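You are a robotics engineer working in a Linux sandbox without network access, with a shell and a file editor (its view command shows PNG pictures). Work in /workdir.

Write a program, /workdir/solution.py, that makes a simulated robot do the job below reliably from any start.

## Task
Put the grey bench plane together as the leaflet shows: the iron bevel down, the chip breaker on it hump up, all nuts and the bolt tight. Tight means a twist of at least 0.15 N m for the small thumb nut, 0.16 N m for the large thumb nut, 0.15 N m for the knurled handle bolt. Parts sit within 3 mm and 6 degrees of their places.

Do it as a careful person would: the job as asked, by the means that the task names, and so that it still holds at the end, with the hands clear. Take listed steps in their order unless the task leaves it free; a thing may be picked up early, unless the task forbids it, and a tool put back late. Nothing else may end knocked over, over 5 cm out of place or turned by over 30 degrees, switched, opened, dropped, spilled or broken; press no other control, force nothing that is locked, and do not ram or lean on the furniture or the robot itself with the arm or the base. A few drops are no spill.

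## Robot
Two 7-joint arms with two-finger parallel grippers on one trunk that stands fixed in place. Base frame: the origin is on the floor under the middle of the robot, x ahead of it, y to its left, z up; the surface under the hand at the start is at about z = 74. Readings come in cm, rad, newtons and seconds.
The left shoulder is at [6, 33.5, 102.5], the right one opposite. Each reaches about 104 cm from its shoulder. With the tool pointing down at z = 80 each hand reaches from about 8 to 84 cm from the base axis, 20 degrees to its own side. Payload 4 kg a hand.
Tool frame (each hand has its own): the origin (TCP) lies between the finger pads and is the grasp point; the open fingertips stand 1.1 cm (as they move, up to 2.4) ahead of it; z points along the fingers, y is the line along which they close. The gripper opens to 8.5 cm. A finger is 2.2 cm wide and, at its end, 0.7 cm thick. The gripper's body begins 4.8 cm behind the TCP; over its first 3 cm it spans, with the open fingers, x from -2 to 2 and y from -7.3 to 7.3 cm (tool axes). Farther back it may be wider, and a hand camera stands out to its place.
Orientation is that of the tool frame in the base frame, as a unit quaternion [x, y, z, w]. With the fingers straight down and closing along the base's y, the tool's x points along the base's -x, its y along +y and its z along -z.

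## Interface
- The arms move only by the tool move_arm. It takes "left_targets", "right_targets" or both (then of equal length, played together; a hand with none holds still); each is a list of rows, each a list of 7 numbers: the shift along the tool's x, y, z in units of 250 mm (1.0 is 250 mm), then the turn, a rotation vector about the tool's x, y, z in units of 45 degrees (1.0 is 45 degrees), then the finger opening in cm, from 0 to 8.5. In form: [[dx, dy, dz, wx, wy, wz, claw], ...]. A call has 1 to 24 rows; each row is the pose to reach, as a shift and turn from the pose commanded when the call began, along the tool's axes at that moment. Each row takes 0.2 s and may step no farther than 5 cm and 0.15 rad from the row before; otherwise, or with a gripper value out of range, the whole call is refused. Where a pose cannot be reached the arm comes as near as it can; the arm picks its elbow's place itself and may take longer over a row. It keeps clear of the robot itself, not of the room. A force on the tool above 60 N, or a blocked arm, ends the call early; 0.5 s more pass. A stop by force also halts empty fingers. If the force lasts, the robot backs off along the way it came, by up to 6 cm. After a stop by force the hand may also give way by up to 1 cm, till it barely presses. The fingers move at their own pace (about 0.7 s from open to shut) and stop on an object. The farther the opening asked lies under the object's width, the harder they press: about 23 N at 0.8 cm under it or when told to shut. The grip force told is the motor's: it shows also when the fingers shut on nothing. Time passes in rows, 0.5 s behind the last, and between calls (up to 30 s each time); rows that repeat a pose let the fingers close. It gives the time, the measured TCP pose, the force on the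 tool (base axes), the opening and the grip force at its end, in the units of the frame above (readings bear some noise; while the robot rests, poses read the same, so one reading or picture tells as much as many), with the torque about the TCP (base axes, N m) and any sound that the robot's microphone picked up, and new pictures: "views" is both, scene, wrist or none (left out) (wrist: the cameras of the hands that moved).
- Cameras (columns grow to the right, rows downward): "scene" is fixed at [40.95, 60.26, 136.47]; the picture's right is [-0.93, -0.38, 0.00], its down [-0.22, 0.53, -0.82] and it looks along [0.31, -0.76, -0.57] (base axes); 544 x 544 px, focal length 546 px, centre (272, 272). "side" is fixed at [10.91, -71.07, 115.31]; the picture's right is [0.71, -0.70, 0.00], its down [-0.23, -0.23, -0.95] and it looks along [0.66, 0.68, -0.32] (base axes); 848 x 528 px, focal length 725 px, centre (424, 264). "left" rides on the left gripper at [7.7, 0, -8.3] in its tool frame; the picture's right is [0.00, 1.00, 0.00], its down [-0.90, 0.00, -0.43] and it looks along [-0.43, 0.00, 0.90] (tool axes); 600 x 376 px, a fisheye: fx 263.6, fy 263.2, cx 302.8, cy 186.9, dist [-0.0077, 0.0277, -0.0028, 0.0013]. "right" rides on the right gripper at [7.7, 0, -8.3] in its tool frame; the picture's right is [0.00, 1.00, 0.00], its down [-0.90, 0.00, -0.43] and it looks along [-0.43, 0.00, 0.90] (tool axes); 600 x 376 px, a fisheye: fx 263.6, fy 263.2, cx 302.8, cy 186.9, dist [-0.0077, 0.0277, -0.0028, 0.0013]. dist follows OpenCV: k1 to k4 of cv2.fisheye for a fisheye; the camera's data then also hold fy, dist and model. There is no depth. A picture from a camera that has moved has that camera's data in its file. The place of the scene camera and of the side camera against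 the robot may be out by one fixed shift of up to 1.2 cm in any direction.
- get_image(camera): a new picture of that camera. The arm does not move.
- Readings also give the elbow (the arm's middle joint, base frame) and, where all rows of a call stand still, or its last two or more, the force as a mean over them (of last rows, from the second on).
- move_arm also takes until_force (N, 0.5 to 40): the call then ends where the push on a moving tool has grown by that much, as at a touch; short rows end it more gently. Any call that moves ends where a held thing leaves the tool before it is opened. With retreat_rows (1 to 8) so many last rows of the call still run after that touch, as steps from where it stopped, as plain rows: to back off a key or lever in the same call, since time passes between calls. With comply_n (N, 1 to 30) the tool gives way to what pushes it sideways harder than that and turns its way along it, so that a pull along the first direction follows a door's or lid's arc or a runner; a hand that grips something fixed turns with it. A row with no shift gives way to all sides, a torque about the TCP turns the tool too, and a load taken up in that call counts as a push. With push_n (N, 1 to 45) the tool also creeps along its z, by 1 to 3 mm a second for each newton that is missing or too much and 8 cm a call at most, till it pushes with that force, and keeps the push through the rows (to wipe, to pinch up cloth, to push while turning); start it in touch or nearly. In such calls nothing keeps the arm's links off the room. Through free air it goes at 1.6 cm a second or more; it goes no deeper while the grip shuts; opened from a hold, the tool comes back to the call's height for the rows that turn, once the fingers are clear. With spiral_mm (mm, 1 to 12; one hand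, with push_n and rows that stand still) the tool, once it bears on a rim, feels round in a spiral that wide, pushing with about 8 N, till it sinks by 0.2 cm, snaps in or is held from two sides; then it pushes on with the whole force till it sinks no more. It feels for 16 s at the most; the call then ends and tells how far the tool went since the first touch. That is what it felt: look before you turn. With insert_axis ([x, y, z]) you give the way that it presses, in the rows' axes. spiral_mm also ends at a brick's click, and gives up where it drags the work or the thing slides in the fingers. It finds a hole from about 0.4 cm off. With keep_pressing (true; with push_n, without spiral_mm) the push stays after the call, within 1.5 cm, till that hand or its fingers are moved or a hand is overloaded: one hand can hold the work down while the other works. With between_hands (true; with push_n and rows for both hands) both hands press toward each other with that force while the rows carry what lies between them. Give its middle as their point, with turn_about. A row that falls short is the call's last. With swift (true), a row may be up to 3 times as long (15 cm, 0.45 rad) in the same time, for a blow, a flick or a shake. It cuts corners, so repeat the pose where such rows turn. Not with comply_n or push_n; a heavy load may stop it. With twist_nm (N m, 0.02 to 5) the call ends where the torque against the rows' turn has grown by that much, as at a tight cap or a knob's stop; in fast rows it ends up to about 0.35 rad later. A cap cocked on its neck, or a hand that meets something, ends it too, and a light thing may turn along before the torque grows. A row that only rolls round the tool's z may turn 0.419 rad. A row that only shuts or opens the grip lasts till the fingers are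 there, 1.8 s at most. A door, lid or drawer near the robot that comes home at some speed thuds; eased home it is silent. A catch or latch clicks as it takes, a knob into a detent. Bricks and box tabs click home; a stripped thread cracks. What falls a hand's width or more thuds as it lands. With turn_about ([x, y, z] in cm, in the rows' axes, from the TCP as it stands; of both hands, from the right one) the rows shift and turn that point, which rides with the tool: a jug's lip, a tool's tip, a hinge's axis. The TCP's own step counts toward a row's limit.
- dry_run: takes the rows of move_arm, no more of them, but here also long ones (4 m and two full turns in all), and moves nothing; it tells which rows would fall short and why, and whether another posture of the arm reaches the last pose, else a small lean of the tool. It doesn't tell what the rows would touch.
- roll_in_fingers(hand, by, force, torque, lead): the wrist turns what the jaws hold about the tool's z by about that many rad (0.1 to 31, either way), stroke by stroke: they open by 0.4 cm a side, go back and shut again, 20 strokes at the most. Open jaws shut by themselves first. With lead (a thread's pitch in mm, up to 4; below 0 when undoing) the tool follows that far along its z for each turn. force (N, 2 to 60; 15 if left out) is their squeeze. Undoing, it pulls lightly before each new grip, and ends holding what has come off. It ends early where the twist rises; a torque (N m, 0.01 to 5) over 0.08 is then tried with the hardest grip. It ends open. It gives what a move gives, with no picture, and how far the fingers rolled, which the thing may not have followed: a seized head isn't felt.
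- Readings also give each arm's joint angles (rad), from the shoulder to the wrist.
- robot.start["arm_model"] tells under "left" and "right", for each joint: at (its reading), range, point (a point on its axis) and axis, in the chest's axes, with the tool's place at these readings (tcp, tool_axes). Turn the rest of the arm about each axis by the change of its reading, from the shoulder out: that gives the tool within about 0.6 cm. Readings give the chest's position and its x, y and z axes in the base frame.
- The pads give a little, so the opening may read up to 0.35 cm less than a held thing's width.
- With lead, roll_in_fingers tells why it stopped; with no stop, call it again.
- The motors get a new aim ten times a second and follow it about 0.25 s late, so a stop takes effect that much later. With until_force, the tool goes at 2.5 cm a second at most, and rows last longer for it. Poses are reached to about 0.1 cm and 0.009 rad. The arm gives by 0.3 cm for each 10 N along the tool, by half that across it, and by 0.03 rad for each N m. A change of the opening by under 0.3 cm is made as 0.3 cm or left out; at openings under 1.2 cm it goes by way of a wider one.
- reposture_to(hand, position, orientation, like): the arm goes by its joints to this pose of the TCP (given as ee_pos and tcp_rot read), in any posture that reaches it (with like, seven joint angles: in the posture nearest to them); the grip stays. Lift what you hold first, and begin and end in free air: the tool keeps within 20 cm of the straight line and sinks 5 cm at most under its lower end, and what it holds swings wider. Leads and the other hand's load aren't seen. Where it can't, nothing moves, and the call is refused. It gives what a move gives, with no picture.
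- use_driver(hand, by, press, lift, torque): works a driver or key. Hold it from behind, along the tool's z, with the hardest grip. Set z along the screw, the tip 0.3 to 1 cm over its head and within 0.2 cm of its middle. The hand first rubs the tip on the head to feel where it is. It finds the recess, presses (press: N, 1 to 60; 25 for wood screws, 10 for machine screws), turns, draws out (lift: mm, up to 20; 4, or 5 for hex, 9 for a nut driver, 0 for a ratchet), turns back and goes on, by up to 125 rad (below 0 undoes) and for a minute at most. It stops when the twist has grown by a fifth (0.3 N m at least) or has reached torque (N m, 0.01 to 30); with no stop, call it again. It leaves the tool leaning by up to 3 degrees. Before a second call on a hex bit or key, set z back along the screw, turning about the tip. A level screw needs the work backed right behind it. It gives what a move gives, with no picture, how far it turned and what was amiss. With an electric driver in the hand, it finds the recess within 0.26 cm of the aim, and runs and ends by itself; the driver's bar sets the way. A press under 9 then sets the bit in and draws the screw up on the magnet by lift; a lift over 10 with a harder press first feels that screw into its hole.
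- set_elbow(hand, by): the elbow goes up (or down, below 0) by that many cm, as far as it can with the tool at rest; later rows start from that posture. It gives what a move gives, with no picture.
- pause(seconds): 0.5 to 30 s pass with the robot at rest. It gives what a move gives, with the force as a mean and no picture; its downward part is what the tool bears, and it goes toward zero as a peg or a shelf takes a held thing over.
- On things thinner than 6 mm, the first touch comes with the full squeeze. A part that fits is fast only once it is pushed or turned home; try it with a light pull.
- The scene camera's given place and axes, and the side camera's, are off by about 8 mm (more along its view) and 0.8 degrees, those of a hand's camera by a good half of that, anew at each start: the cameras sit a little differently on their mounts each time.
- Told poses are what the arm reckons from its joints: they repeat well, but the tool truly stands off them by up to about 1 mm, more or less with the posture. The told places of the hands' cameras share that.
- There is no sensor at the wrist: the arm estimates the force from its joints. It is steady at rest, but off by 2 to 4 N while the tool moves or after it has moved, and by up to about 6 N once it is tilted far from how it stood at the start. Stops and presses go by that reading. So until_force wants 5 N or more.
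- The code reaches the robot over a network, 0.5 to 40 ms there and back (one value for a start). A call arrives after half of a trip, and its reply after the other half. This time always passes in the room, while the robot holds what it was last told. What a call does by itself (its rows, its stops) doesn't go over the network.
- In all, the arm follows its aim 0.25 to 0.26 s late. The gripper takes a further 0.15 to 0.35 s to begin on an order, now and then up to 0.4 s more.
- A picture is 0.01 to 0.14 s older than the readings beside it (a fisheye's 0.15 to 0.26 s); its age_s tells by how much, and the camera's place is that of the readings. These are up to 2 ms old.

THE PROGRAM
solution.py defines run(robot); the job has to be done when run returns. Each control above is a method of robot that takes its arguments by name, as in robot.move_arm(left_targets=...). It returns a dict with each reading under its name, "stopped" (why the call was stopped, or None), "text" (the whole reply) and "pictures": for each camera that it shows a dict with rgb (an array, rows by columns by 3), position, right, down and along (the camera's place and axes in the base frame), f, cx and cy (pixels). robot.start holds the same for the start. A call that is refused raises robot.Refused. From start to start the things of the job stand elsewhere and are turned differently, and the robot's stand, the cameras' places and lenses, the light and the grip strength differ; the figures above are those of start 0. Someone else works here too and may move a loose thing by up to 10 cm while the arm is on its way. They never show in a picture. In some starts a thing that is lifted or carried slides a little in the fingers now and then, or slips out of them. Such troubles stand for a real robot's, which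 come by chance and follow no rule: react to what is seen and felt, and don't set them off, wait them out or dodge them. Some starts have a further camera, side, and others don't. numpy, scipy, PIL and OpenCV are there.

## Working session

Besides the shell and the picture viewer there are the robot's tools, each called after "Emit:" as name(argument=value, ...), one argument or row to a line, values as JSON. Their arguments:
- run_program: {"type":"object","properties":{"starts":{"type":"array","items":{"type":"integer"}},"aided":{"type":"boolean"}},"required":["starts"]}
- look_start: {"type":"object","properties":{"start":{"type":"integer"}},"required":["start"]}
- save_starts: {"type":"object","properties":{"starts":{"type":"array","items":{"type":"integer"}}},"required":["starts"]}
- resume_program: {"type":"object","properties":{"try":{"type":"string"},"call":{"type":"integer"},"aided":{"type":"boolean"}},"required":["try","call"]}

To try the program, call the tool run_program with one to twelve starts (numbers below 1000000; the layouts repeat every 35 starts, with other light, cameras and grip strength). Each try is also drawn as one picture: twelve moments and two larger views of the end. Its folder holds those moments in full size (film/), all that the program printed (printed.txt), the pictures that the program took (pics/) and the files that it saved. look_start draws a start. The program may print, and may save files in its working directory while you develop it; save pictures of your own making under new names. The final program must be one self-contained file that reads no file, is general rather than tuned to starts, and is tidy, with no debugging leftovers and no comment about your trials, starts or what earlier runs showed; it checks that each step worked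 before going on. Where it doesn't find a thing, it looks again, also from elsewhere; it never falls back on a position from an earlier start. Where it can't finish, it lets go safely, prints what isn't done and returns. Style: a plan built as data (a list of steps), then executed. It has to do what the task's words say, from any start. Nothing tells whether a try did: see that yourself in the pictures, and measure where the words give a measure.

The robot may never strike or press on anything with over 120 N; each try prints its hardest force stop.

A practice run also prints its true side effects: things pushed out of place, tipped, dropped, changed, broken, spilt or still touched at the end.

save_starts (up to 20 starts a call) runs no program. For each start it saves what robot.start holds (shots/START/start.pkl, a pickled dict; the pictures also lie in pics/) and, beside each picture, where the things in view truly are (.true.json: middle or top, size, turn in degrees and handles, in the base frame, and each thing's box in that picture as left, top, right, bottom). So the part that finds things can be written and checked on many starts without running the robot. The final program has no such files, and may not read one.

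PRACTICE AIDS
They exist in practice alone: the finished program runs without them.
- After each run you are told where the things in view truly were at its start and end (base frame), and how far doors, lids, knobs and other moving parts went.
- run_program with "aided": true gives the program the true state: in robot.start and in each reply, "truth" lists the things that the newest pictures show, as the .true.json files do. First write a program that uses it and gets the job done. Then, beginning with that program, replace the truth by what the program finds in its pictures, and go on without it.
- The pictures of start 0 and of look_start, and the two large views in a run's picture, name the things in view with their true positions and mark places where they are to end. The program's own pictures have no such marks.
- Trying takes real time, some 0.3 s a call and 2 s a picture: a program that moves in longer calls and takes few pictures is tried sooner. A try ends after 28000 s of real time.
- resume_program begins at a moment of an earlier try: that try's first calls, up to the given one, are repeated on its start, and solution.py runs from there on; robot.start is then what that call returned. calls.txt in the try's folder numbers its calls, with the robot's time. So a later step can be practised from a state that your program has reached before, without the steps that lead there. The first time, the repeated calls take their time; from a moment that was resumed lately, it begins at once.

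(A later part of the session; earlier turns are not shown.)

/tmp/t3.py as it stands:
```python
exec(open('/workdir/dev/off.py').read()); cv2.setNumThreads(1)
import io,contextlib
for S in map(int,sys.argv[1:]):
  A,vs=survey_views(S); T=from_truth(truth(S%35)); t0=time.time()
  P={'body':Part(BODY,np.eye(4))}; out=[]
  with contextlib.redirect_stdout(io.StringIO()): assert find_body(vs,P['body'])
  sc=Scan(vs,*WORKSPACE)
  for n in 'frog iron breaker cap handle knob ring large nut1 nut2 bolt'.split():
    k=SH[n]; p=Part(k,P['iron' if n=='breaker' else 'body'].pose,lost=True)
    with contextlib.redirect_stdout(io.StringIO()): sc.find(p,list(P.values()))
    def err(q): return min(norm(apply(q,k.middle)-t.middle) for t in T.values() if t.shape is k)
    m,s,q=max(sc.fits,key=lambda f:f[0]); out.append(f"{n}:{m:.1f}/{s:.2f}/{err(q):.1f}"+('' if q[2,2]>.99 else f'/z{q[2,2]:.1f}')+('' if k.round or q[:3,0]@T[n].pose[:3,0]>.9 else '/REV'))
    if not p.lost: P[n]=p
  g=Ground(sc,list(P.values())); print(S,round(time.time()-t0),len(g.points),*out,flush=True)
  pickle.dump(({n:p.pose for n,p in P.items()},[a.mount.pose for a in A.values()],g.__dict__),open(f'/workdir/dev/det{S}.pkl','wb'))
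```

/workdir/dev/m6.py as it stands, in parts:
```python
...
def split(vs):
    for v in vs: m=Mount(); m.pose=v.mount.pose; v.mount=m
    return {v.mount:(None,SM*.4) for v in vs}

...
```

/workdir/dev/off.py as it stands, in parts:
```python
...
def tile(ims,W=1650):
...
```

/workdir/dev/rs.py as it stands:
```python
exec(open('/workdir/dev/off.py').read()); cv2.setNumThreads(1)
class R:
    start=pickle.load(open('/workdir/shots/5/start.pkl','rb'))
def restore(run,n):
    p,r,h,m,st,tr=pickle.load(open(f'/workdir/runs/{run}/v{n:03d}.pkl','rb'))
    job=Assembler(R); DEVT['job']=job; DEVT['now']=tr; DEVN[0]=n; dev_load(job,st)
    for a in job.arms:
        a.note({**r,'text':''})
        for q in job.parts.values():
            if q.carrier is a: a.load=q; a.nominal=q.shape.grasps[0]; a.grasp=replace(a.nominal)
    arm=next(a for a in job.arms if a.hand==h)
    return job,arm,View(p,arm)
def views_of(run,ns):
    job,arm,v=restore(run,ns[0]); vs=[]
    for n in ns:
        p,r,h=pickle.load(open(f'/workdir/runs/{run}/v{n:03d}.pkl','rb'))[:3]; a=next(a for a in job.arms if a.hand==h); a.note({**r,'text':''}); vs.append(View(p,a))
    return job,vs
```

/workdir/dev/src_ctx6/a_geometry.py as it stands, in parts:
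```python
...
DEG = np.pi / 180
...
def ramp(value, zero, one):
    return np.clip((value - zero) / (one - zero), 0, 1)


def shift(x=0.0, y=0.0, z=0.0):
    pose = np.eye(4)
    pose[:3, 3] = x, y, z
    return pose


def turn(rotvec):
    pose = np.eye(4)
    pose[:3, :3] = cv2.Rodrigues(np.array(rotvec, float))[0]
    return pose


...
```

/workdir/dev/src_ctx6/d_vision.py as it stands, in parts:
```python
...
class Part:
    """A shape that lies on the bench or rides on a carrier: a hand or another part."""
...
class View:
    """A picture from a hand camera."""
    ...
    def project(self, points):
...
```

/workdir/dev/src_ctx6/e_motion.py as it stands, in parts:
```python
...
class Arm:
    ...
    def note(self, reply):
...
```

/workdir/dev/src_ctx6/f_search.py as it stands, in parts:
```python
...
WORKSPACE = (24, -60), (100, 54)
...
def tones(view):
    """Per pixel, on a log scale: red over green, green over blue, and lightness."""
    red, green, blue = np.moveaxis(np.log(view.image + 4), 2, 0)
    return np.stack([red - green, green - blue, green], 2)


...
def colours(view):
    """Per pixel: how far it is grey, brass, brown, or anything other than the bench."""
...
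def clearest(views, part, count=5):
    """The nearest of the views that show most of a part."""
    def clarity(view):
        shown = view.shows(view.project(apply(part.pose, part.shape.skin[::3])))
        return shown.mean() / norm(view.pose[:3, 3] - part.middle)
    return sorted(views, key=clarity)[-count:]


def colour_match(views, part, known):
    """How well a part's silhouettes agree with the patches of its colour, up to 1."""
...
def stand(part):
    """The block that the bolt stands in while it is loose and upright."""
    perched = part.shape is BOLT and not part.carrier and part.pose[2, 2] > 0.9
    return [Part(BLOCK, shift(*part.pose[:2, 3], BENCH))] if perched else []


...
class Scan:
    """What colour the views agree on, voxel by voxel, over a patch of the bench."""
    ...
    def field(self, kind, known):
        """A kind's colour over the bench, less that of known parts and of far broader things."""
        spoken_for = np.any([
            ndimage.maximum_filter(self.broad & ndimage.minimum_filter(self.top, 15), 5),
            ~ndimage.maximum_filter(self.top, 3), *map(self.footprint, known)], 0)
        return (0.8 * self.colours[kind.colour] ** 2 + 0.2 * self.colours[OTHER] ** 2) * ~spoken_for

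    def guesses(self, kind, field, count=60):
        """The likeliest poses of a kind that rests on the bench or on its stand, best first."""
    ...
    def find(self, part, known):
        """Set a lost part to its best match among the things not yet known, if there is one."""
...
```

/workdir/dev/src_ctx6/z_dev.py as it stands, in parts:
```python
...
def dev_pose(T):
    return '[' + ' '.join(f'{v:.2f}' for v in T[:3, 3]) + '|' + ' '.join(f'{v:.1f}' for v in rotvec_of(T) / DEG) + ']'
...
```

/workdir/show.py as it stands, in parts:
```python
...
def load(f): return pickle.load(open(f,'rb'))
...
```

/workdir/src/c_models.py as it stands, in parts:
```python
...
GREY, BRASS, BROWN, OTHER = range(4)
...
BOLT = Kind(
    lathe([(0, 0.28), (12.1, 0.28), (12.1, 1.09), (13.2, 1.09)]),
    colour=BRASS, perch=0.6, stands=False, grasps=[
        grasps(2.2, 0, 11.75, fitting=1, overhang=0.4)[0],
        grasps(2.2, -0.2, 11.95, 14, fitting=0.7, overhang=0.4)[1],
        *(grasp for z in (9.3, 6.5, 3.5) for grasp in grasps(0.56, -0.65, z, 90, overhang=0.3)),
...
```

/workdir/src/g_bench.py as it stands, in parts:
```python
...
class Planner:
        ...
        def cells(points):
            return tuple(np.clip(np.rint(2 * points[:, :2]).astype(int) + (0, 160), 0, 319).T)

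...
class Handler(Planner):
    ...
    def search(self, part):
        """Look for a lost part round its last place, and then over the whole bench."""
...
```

View /workdir/runs/030_start57/film.png

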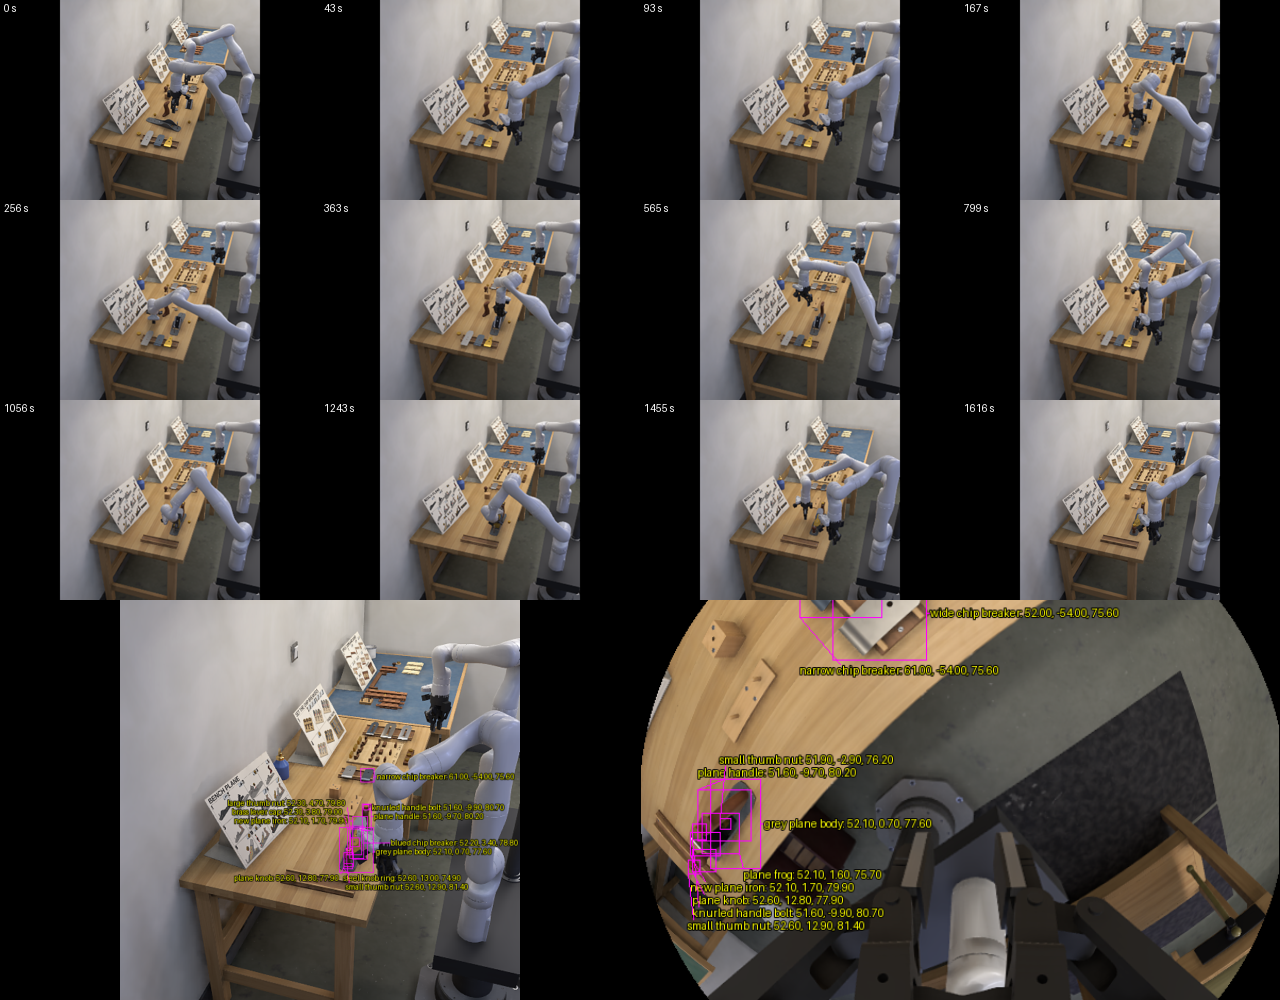

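```bash
cd /workdir && cat > /tmp/t.py <<'E'
import pickle,glob,numpy as np
np.set_printoptions(suppress=True,precision=2,linewidth=200)
last=None
for f in sorted(glob.glob('/workdir/runs/030_start57/v*.pkl'))[:100]:
    p,r,h=pickle.load(open(f,'rb'))[:3]; j=np.array(r['left_joint angles'])
    if last is None or abs(j-last)[[0,2]].max()>.45: print(f[-7:-4],h,round(r['time_s']),j,np.array(r['left_ee_pos'])); last=j
E
python3 /tmp/t.py; cat > /tmp/t2.py <<'E'
exec(open('/workdir/dev/rs.py').read()); DEV_PICS=False
def survey_of(run):
    job,arm,v=restore(run,19); vs=[]
    for a in job.arms: a.load=None
    for n in range(1,19):
        p,r,h=pickle.load(open(f'/workdir/runs/{run}/v{n:03d}.pkl','rb'))[:3]; a=next(a for a in job.arms if a.hand==h); a.note({**r,'text':''}); vs.append(View(p,a))
    return job,vs
E
cat /tmp/t2.py > dev/sv.py; cat >> /tmp/t2.py <<'E'
job,vs=survey_of('030_start57'); b=Part(BOLT,shift(71,-33.5,74.6)); ims=[]
for v in clearest(vs,b,8):
    px=v.project(b.points); lo=np.maximum(px.min(0)-15,0).astype(int); hi=(px.max(0)+15).astype(int)
    c=colours(v)[lo[1]:hi[1],lo[0]:hi[0]]; im=v.lens['rgb'][lo[1]:hi[1],lo[0]:hi[0],::-1]
    ims.append(cv2.resize(np.vstack([im,np.uint8(255*c[...,[0,1,2]])]),None,fx=3,fy=3,interpolation=0))
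tile(ims); print([a.mount.wood for a in job.arms])
scan=Scan(vs,*WORKSPACE); f=scan.field(BOLT,[]); cells=scan.cells(b.points); print(f[tuple(cells.T)].mean(), scan.colours[BRASS][tuple(cells.T)].mean())
for g in scan.guesses(BOLT,f)[:20]: print(dev_pose(g))
E
OMP_NUM_THREADS=1 python3 /tmp/t2.py
```

```text
001 right 19 [-0.66  0.04 -0.03  1.77  0.    1.33 -0.06] [ 32.    51.98 105.98]
008 left 50 [-0.19  0.41 -0.38  1.46  0.31  0.98 -0.44] [ 62.    32.01 103.96]
012 left 65 [ 0.6   0.7  -0.26  0.88  0.16  1.57 -1.67] [ 50.    -4.98 103.88]
013 left 80 [ 0.19  0.89 -0.87  0.92  0.64  1.55  1.19] [58.26  3.5  97.9 ]
015 left 89 [ 0.31  0.77 -0.2   0.94  0.14  1.45 -1.58] [61.46  9.96 97.89]
016 right 99 [-0.59  0.04  0.05  1.77 -0.01  1.33 -0.06] [ 32.03  52.05 106.06]
019 left 148 [ 0.41  0.98 -0.39  0.9   0.33  1.31 -0.52] [60.69 -0.6  87.18]
023 right 188 [-0.75  0.04 -0.13  1.77  0.01  1.33 -0.07] [ 32.07  51.94 106.09]
030 left 248 [-0.01  1.13 -0.26  0.93 -0.65  0.91 -1.54] [76.86  5.64 84.52]
033 left 273 [ 1.15  1.04 -0.21  1.4   1.18  1.1   0.83] [ 43.97 -15.24  78.62]
037 left 304 [ 0.56  0.89 -0.4   1.33  0.37  0.99 -0.08] [47.09 -6.72 81.06]
042 left 502 [ 0.89  0.86  0.45  1.25 -0.38  1.11  0.91] [52.34 -3.04 84.64]
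043 right 513 [ 0.59  0.02  1.28  1.8  -0.02  1.32 -0.  ] [ 32.05  51.99 106.16]
050 left 558 [ 0.68  0.77  0.41  0.96 -0.28  1.46  1.68] [58.23  3.42 97.93]
052 left 566 [ 0.79  0.9   1.05  0.96 -0.74  1.61 -1.1 ] [61.49  9.8  97.95]
062 left 619 [ 0.64  0.63  0.37  1.02 -0.21  1.53  1.42] [ 55.93   8.   103.96]
064 left 626 [ 1.05  0.77  0.87  0.91 -0.56  1.66 -1.27] [ 49.94  -5.   103.92]
065 right 648 [ 1.1  -0.1   1.66  1.8   0.11  1.33 -0.17] [ 32.03  51.98 105.99]
074 left 811 [ 2.73 -1.09  1.88  1.28  1.02  1.45  0.82] [63.06 25.14 88.14]
077 left 834 [ 2.61 -1.61  1.42  1.54  1.14  1.09  0.68] [58.66  5.58 85.07]
095 left 944 [ 0.69  0.56  0.03  1.31 -0.02  1.27  1.53] [46.76  0.18 97.98]
097 left 952 [ 0.97  0.64  0.8   1.32 -0.46  1.36 -1.14] [51.    6.01 97.91]
098 left 966 [-0.04  0.78 -0.22  1.75 -0.94  0.81  2.23] [52.31  6.15 85.81]
099 left 982 [ 0.52  0.81  0.55  1.41 -0.69  0.72  0.57] [71.02 17.39 86.9 ]
[array([0.206, 0.33 , 4.878], dtype=float32), array([0.245, 0.384, 4.879], dtype=float32)]
0.3719244 0.47448078
[61.20 -6.59 74.27|-8.0 85.9 8.5]
[65.69 17.27 74.27|-15.9 85.1 17.0]
[71.20 -33.20 74.60|0.0 -0.0 0.0]
[62.90 2.34 74.27|23.8 83.8 -25.5]
[81.09 5.39 74.27|91.9 45.7 -98.2]
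[72.30 8.13 74.27|62.7 68.8 -67.0]
[85.60 -2.21 74.27|117.5 10.9 -125.5]
[75.90 9.47 74.27|-62.7 68.8 67.0]
[66.50 28.34 74.27|23.8 83.8 -25.5]
[65.71 -14.19 74.27|-39.6 79.5 42.3]
[69.71 11.81 74.27|-39.6 79.5 42.3]
[88.71 17.27 74.27|-111.5 20.8 119.2]
[72.30 -16.93 74.27|-62.7 68.8 67.0]
[83.90 -11.14 74.27|-105.3 29.9 112.5]
[55.11 3.54 74.27|105.3 29.9 -112.5]
[44.40 -2.80 87.20|0.0 180.0 0.0]
[55.10 -9.54 74.27|-105.3 29.9 112.5]
[88.71 26.33 74.27|111.5 20.8 -119.2]
[78.75 -15.54 74.27|-84.8 52.5 90.6]
[73.60 -4.40 87.20|0.0 180.0 0.0]
```

View /tmp/a.png

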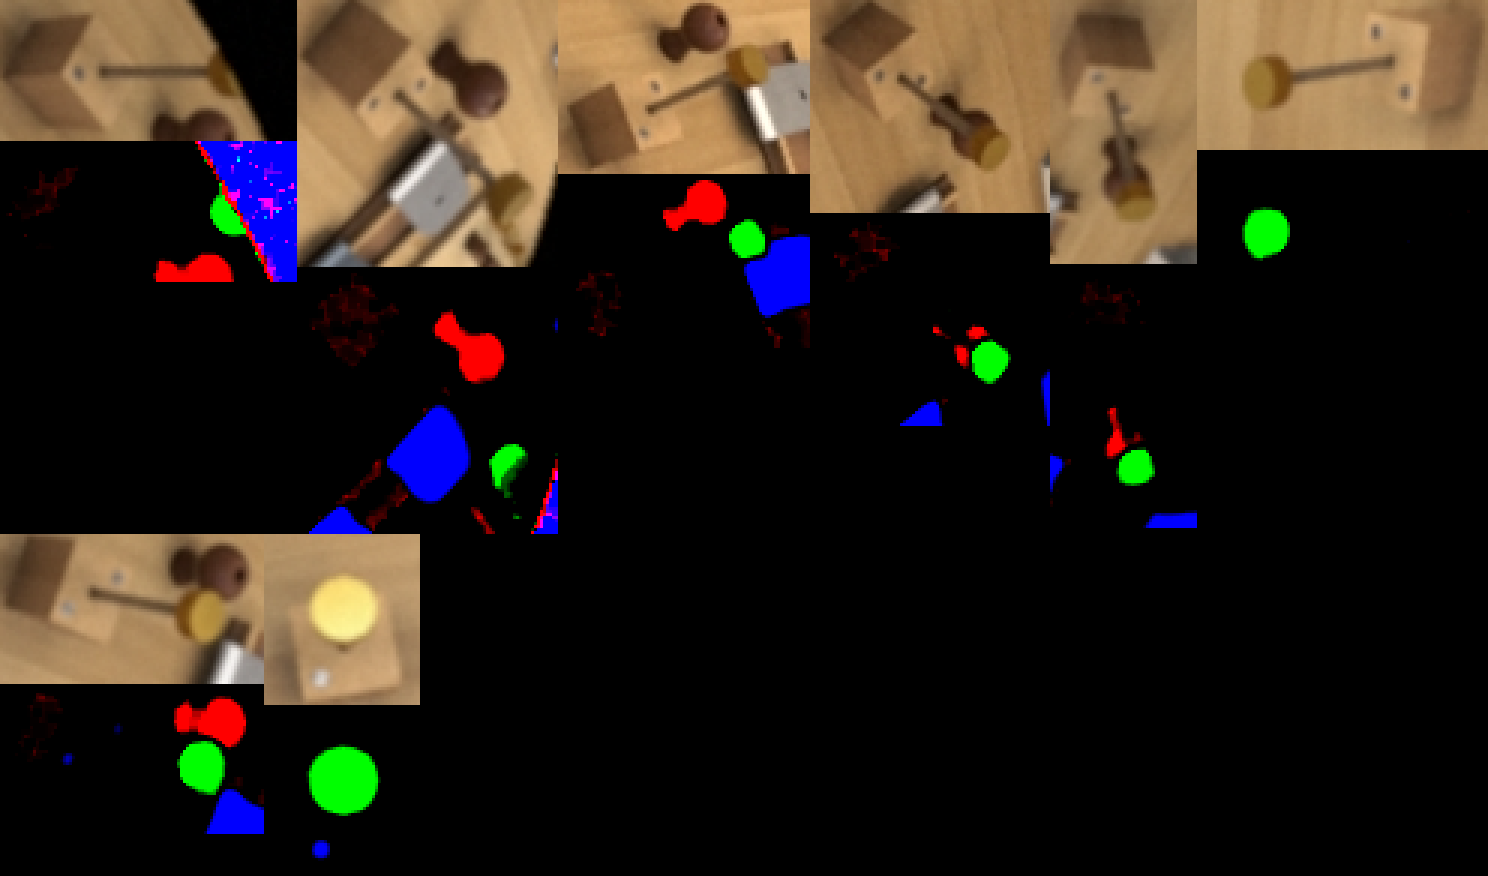

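```bash
cd /workdir && cp dev/sv.py /tmp/t2.py; cat >> /tmp/t2.py <<'E'
job,vs=survey_of('030_start57'); b=job.parts['bolt']
scan=Scan(vs,*WORKSPACE); known=[job.parts[n] for n in 'body frog handle iron cap knob breaker'.split()]
b.pose=job.body.pose; scan.find(b,known)
for m,s,p in scan.fits: print(round(m,2),round(s,2),dev_pose(p))
f=scan.field(BOLT,[job.parts['cap']])
for g in scan.guesses(BOLT,f)[:8]: b.pose=g; print(dev_pose(g), colour_match(clearest(vs,b),b,known+stand(b)))
E
OMP_NUM_THREADS=1 python3 /tmp/t2.py &
cp dev/sv.py /tmp/t3.py; cat >> /tmp/t3.py <<'E'
job,vs=survey_of('030_start104'); b=job.parts['handle']
scan=Scan(vs,*WORKSPACE); known=[job.parts[n] for n in 'body frog'.split()]
b.pose=job.body.pose; t=time.time(); scan.find(b,known); print(time.time()-t)
for m,s,p in scan.fits: print('H',round(m,2),round(s,2),dev_pose(p))
print([t for t in DEVT['now'] if 'plane handle' in t['name']])
E
OMP_NUM_THREADS=1 python3 /tmp/t3.py; wait; grep -h "find" runs/027_start69/log.txt | head -3
```

```text
   find 1.22 0.80 [71.05 -33.42 74.60|0.0 -0.0 -0.6]
0.37 0.1 [61.33 -7.09 74.28|-9.7 85.8 10.3]
0.33 0.15 [65.60 18.35 74.28|-12.2 85.6 13.1]
1.22 0.8 [71.05 -33.42 74.60|0.0 -0.0 -0.6]
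0.52 0.05 [39.44 37.15 74.60|-0.0 -0.0 -0.1]
0.54 0.07 [38.99 5.65 87.20|-0.1 -180.0 -0.0]
0.55 0.14 [72.00 7.97 74.28|62.0 69.2 -66.2]
0.61 0.18 [32.21 -6.01 74.28|-10.8 85.7 11.6]
0.43 0.15 [97.96 -44.94 87.20|0.2 180.0 0.0]
0.41 0.03 [39.35 33.12 87.20|-0.0 180.0 0.0]
0.41 0.29 [40.77 -58.89 74.60|-0.0 -0.0 0.0]
0.26 0.1 [61.34 -7.17 74.54|-10.5 87.5 10.0]
0.25 0.19 [65.79 18.91 74.00|-7.6 87.7 15.9]
0.96 0.69 [71.97 -33.04 74.60|2.5 -3.6 -21.5]
0.41 0.06 [39.62 35.73 75.90|1.1 -0.8 36.4]
0.46 0.1 [40.18 2.25 90.54|-90.3 131.7 32.4]
[61.20 -6.59 74.27|-8.0 85.9 8.5] 0.29906768590659105
[65.69 17.27 74.27|-15.9 85.1 17.0] 0.2813265556099951
[71.20 -33.20 74.60|0.0 -0.0 0.0] 0.47369481646825395
[62.90 2.34 74.27|23.8 83.8 -25.5] 0.29493733283785395
[81.09 5.39 74.27|91.9 45.7 -98.2] 0.3177503004225591
[72.30 8.13 74.27|62.7 68.8 -67.0] 0.44190763678284695
[85.60 -2.21 74.27|117.5 10.9 -125.5] 0.3434189234024439
[75.90 9.47 74.27|-62.7 68.8 67.0] 0.20204161561757467
   find 1.51 0.80 [46.06 8.66 75.07|15.5 -86.3 -139.0]
8.514593601226807
H 0.92 0.32 [46.26 8.37 75.15|28.1 -111.1 -111.6]
H 0.12 0.13 [30.68 50.24 85.38|-122.7 -131.7 -0.0]
H 0.56 0.18 [43.58 18.84 75.15|-1.0 -126.6 127.1]
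H 0.6 0.2 [39.45 17.83 75.15|87.6 23.2 23.3]
H 0.53 0.15 [43.11 7.45 75.15|-89.7 -3.3 3.3]
H 0.33 0.11 [41.32 15.82 75.15|88.8 15.3 15.3]
H 0.27 0.08 [41.74 15.90 75.15|-34.7 106.3 -106.8]
H 0.39 0.19 [41.99 12.02 75.15|-58.3 83.8 -84.2]
H 0.38 0.11 [44.36 7.43 75.15|-88.4 -18.7 18.7]
H 0.38 0.17 [41.90 10.62 75.15|-72.4 63.7 -63.9]
H 0.98 0.41 [46.12 8.51 75.19|18.3 -102.9 -128.2]
H 0.62 0.38 [32.40 48.71 88.82|-112.6 -113.6 0.0]
H 0.58 0.2 [44.20 17.47 80.35|80.1 96.6 -63.4]
H 0.69 0.29 [42.36 18.58 77.59|96.3 -40.0 44.9]
H 0.44 0.23 [46.16 8.54 75.04|-70.3 -14.9 15.1]
[{'name': 'plane handle', 'centre': [44.3, 13.5, 77.6], 'size': [7.6, 2.4, 11.4], 'yaw': -161.0, 'tilt': 63, 'foot_top_z': [74.0, 81.2]}]
   find 1.53 0.86 [39.48 -16.42 74.00|0.0 0.0 -89.8]
   find 1.58 0.85 [45.99 8.74 75.12|15.0 -86.1 -139.0]
   find 1.74 0.91 [58.94 42.58 75.60|-0.0 -0.0 -90.0]
```

```bash
cd /workdir && grep -n -B3 -A2 "find.*74.[2-5][0-9]|" runs/028_start*/log.txt runs/029_start40/log.txt | grep -i -A3 -B1 "bolt" | cut -c1-170 | head -50
```

```text
runs/028_start40/log.txt-81-   465s !! heard: thud
runs/028_start40/log.txt-82-Trying to drop bolt: it slipped out of the fingers.
runs/028_start40/log.txt-83-== 4 drop bolt t=466 call=224 real=728
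runs/028_start40/log.txt:84:   find 1.19 0.76 [63.06 -17.09 74.27|-54.9 73.0 58.6]
runs/028_start40/log.txt-85-   route right g3 0.96*0.24 of 0.96 ('[55.21 -4.67 94.49|-24.2 -46.7 -90.3]', True)
runs/028_start40/log.txt-86-   487s v61 bolt locate s=0.70 [63.23 -17.10 74.28|-77.4 -58.8 -82.7] err [-0.   -0.06  0.01] tilt 86 yaw -37.0
--
runs/029_start40/log.txt-67-   FORCED DROP at [55.66 -11.07 80.32|-0.0 -0.0 49.5]
runs/029_start40/log.txt-68-Trying to put on bolt: it slipped out of the fingers.
runs/029_start40/log.txt-69-== 7 put on bolt t=320 call=170 real=555
runs/029_start40/log.txt:70:   find 0.63 0.33 [34.21 -1.96 74.27|-63.5 68.3 67.9]
runs/029_start40/log.txt-71-   find 1.07 0.80 [58.76 -9.61 74.08|-91.5 27.3 97.9]
runs/029_start40/log.txt-72-   route right g6 0.88*0.22 of 0.79 ('[55.21 -4.67 94.49|-24.2 -46.7 -90.3]', True)
```

```bash
cd /workdir && cp dev/sv.py /tmp/t2.py; cat >> /tmp/t2.py <<'E'
def ridge(v):
    l=cv2.GaussianBlur(tones(v)[...,2],(0,0),.7); return ramp(cv2.morphologyEx(l,cv2.MORPH_BLACKHAT,np.ones((11,11))),.15,.35)
ims=[]
def add(vs,b,n=2):
  for v in clearest(vs,b,n+1)[:n]:
    px=v.project(b.points); c0=px.mean(0); lo=np.maximum(c0-65,0).astype(int); hi=lo+130
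    c=colours(v)[lo[1]:hi[1],lo[0]:hi[0]].copy(); im=v.lens['rgb'][lo[1]:hi[1],lo[0]:hi[0],::-1]; c[...,2]=ridge(v)[lo[1]:hi[1],lo[0]:hi[0]]
    ims.append(cv2.resize(np.vstack([im,np.uint8(255*c[...,[0,1,2]])]),None,fx=1.5,fy=1.5,interpolation=0))
for run in ['030_start57','030_start104','030_start98','030_start42','029_start46','027_start50']:
    job,vs=survey_of(run); b=job.parts['bolt']
    if b.lost: b.pose=shift(71,-33.5,74.6)
    add(vs,b)
job,vs=views_of('028_start40',[58,59,60]); add(vs,Part(BOLT,shift(63.06,-17.09,74.27)@turn(np.array([-54.9,73,58.6])*DEG)))
import re
n=[int(m[1]) for l in open('/workdir/runs/029_start40/log.txt') if (m:=re.search(r'v(\d+) bolt load',l))][0]
job,vs=views_of('029_start40',[n+1,n+2,n+3]); add(vs,Part(BOLT,shift(58.76,-9.61,74.08)@turn(np.array([-91.5,27.3,97.9])*DEG))); print(n)
tile(ims,1600)
E
OMP_NUM_THREADS=1 python3 /tmp/t2.py
```

```text
44
```

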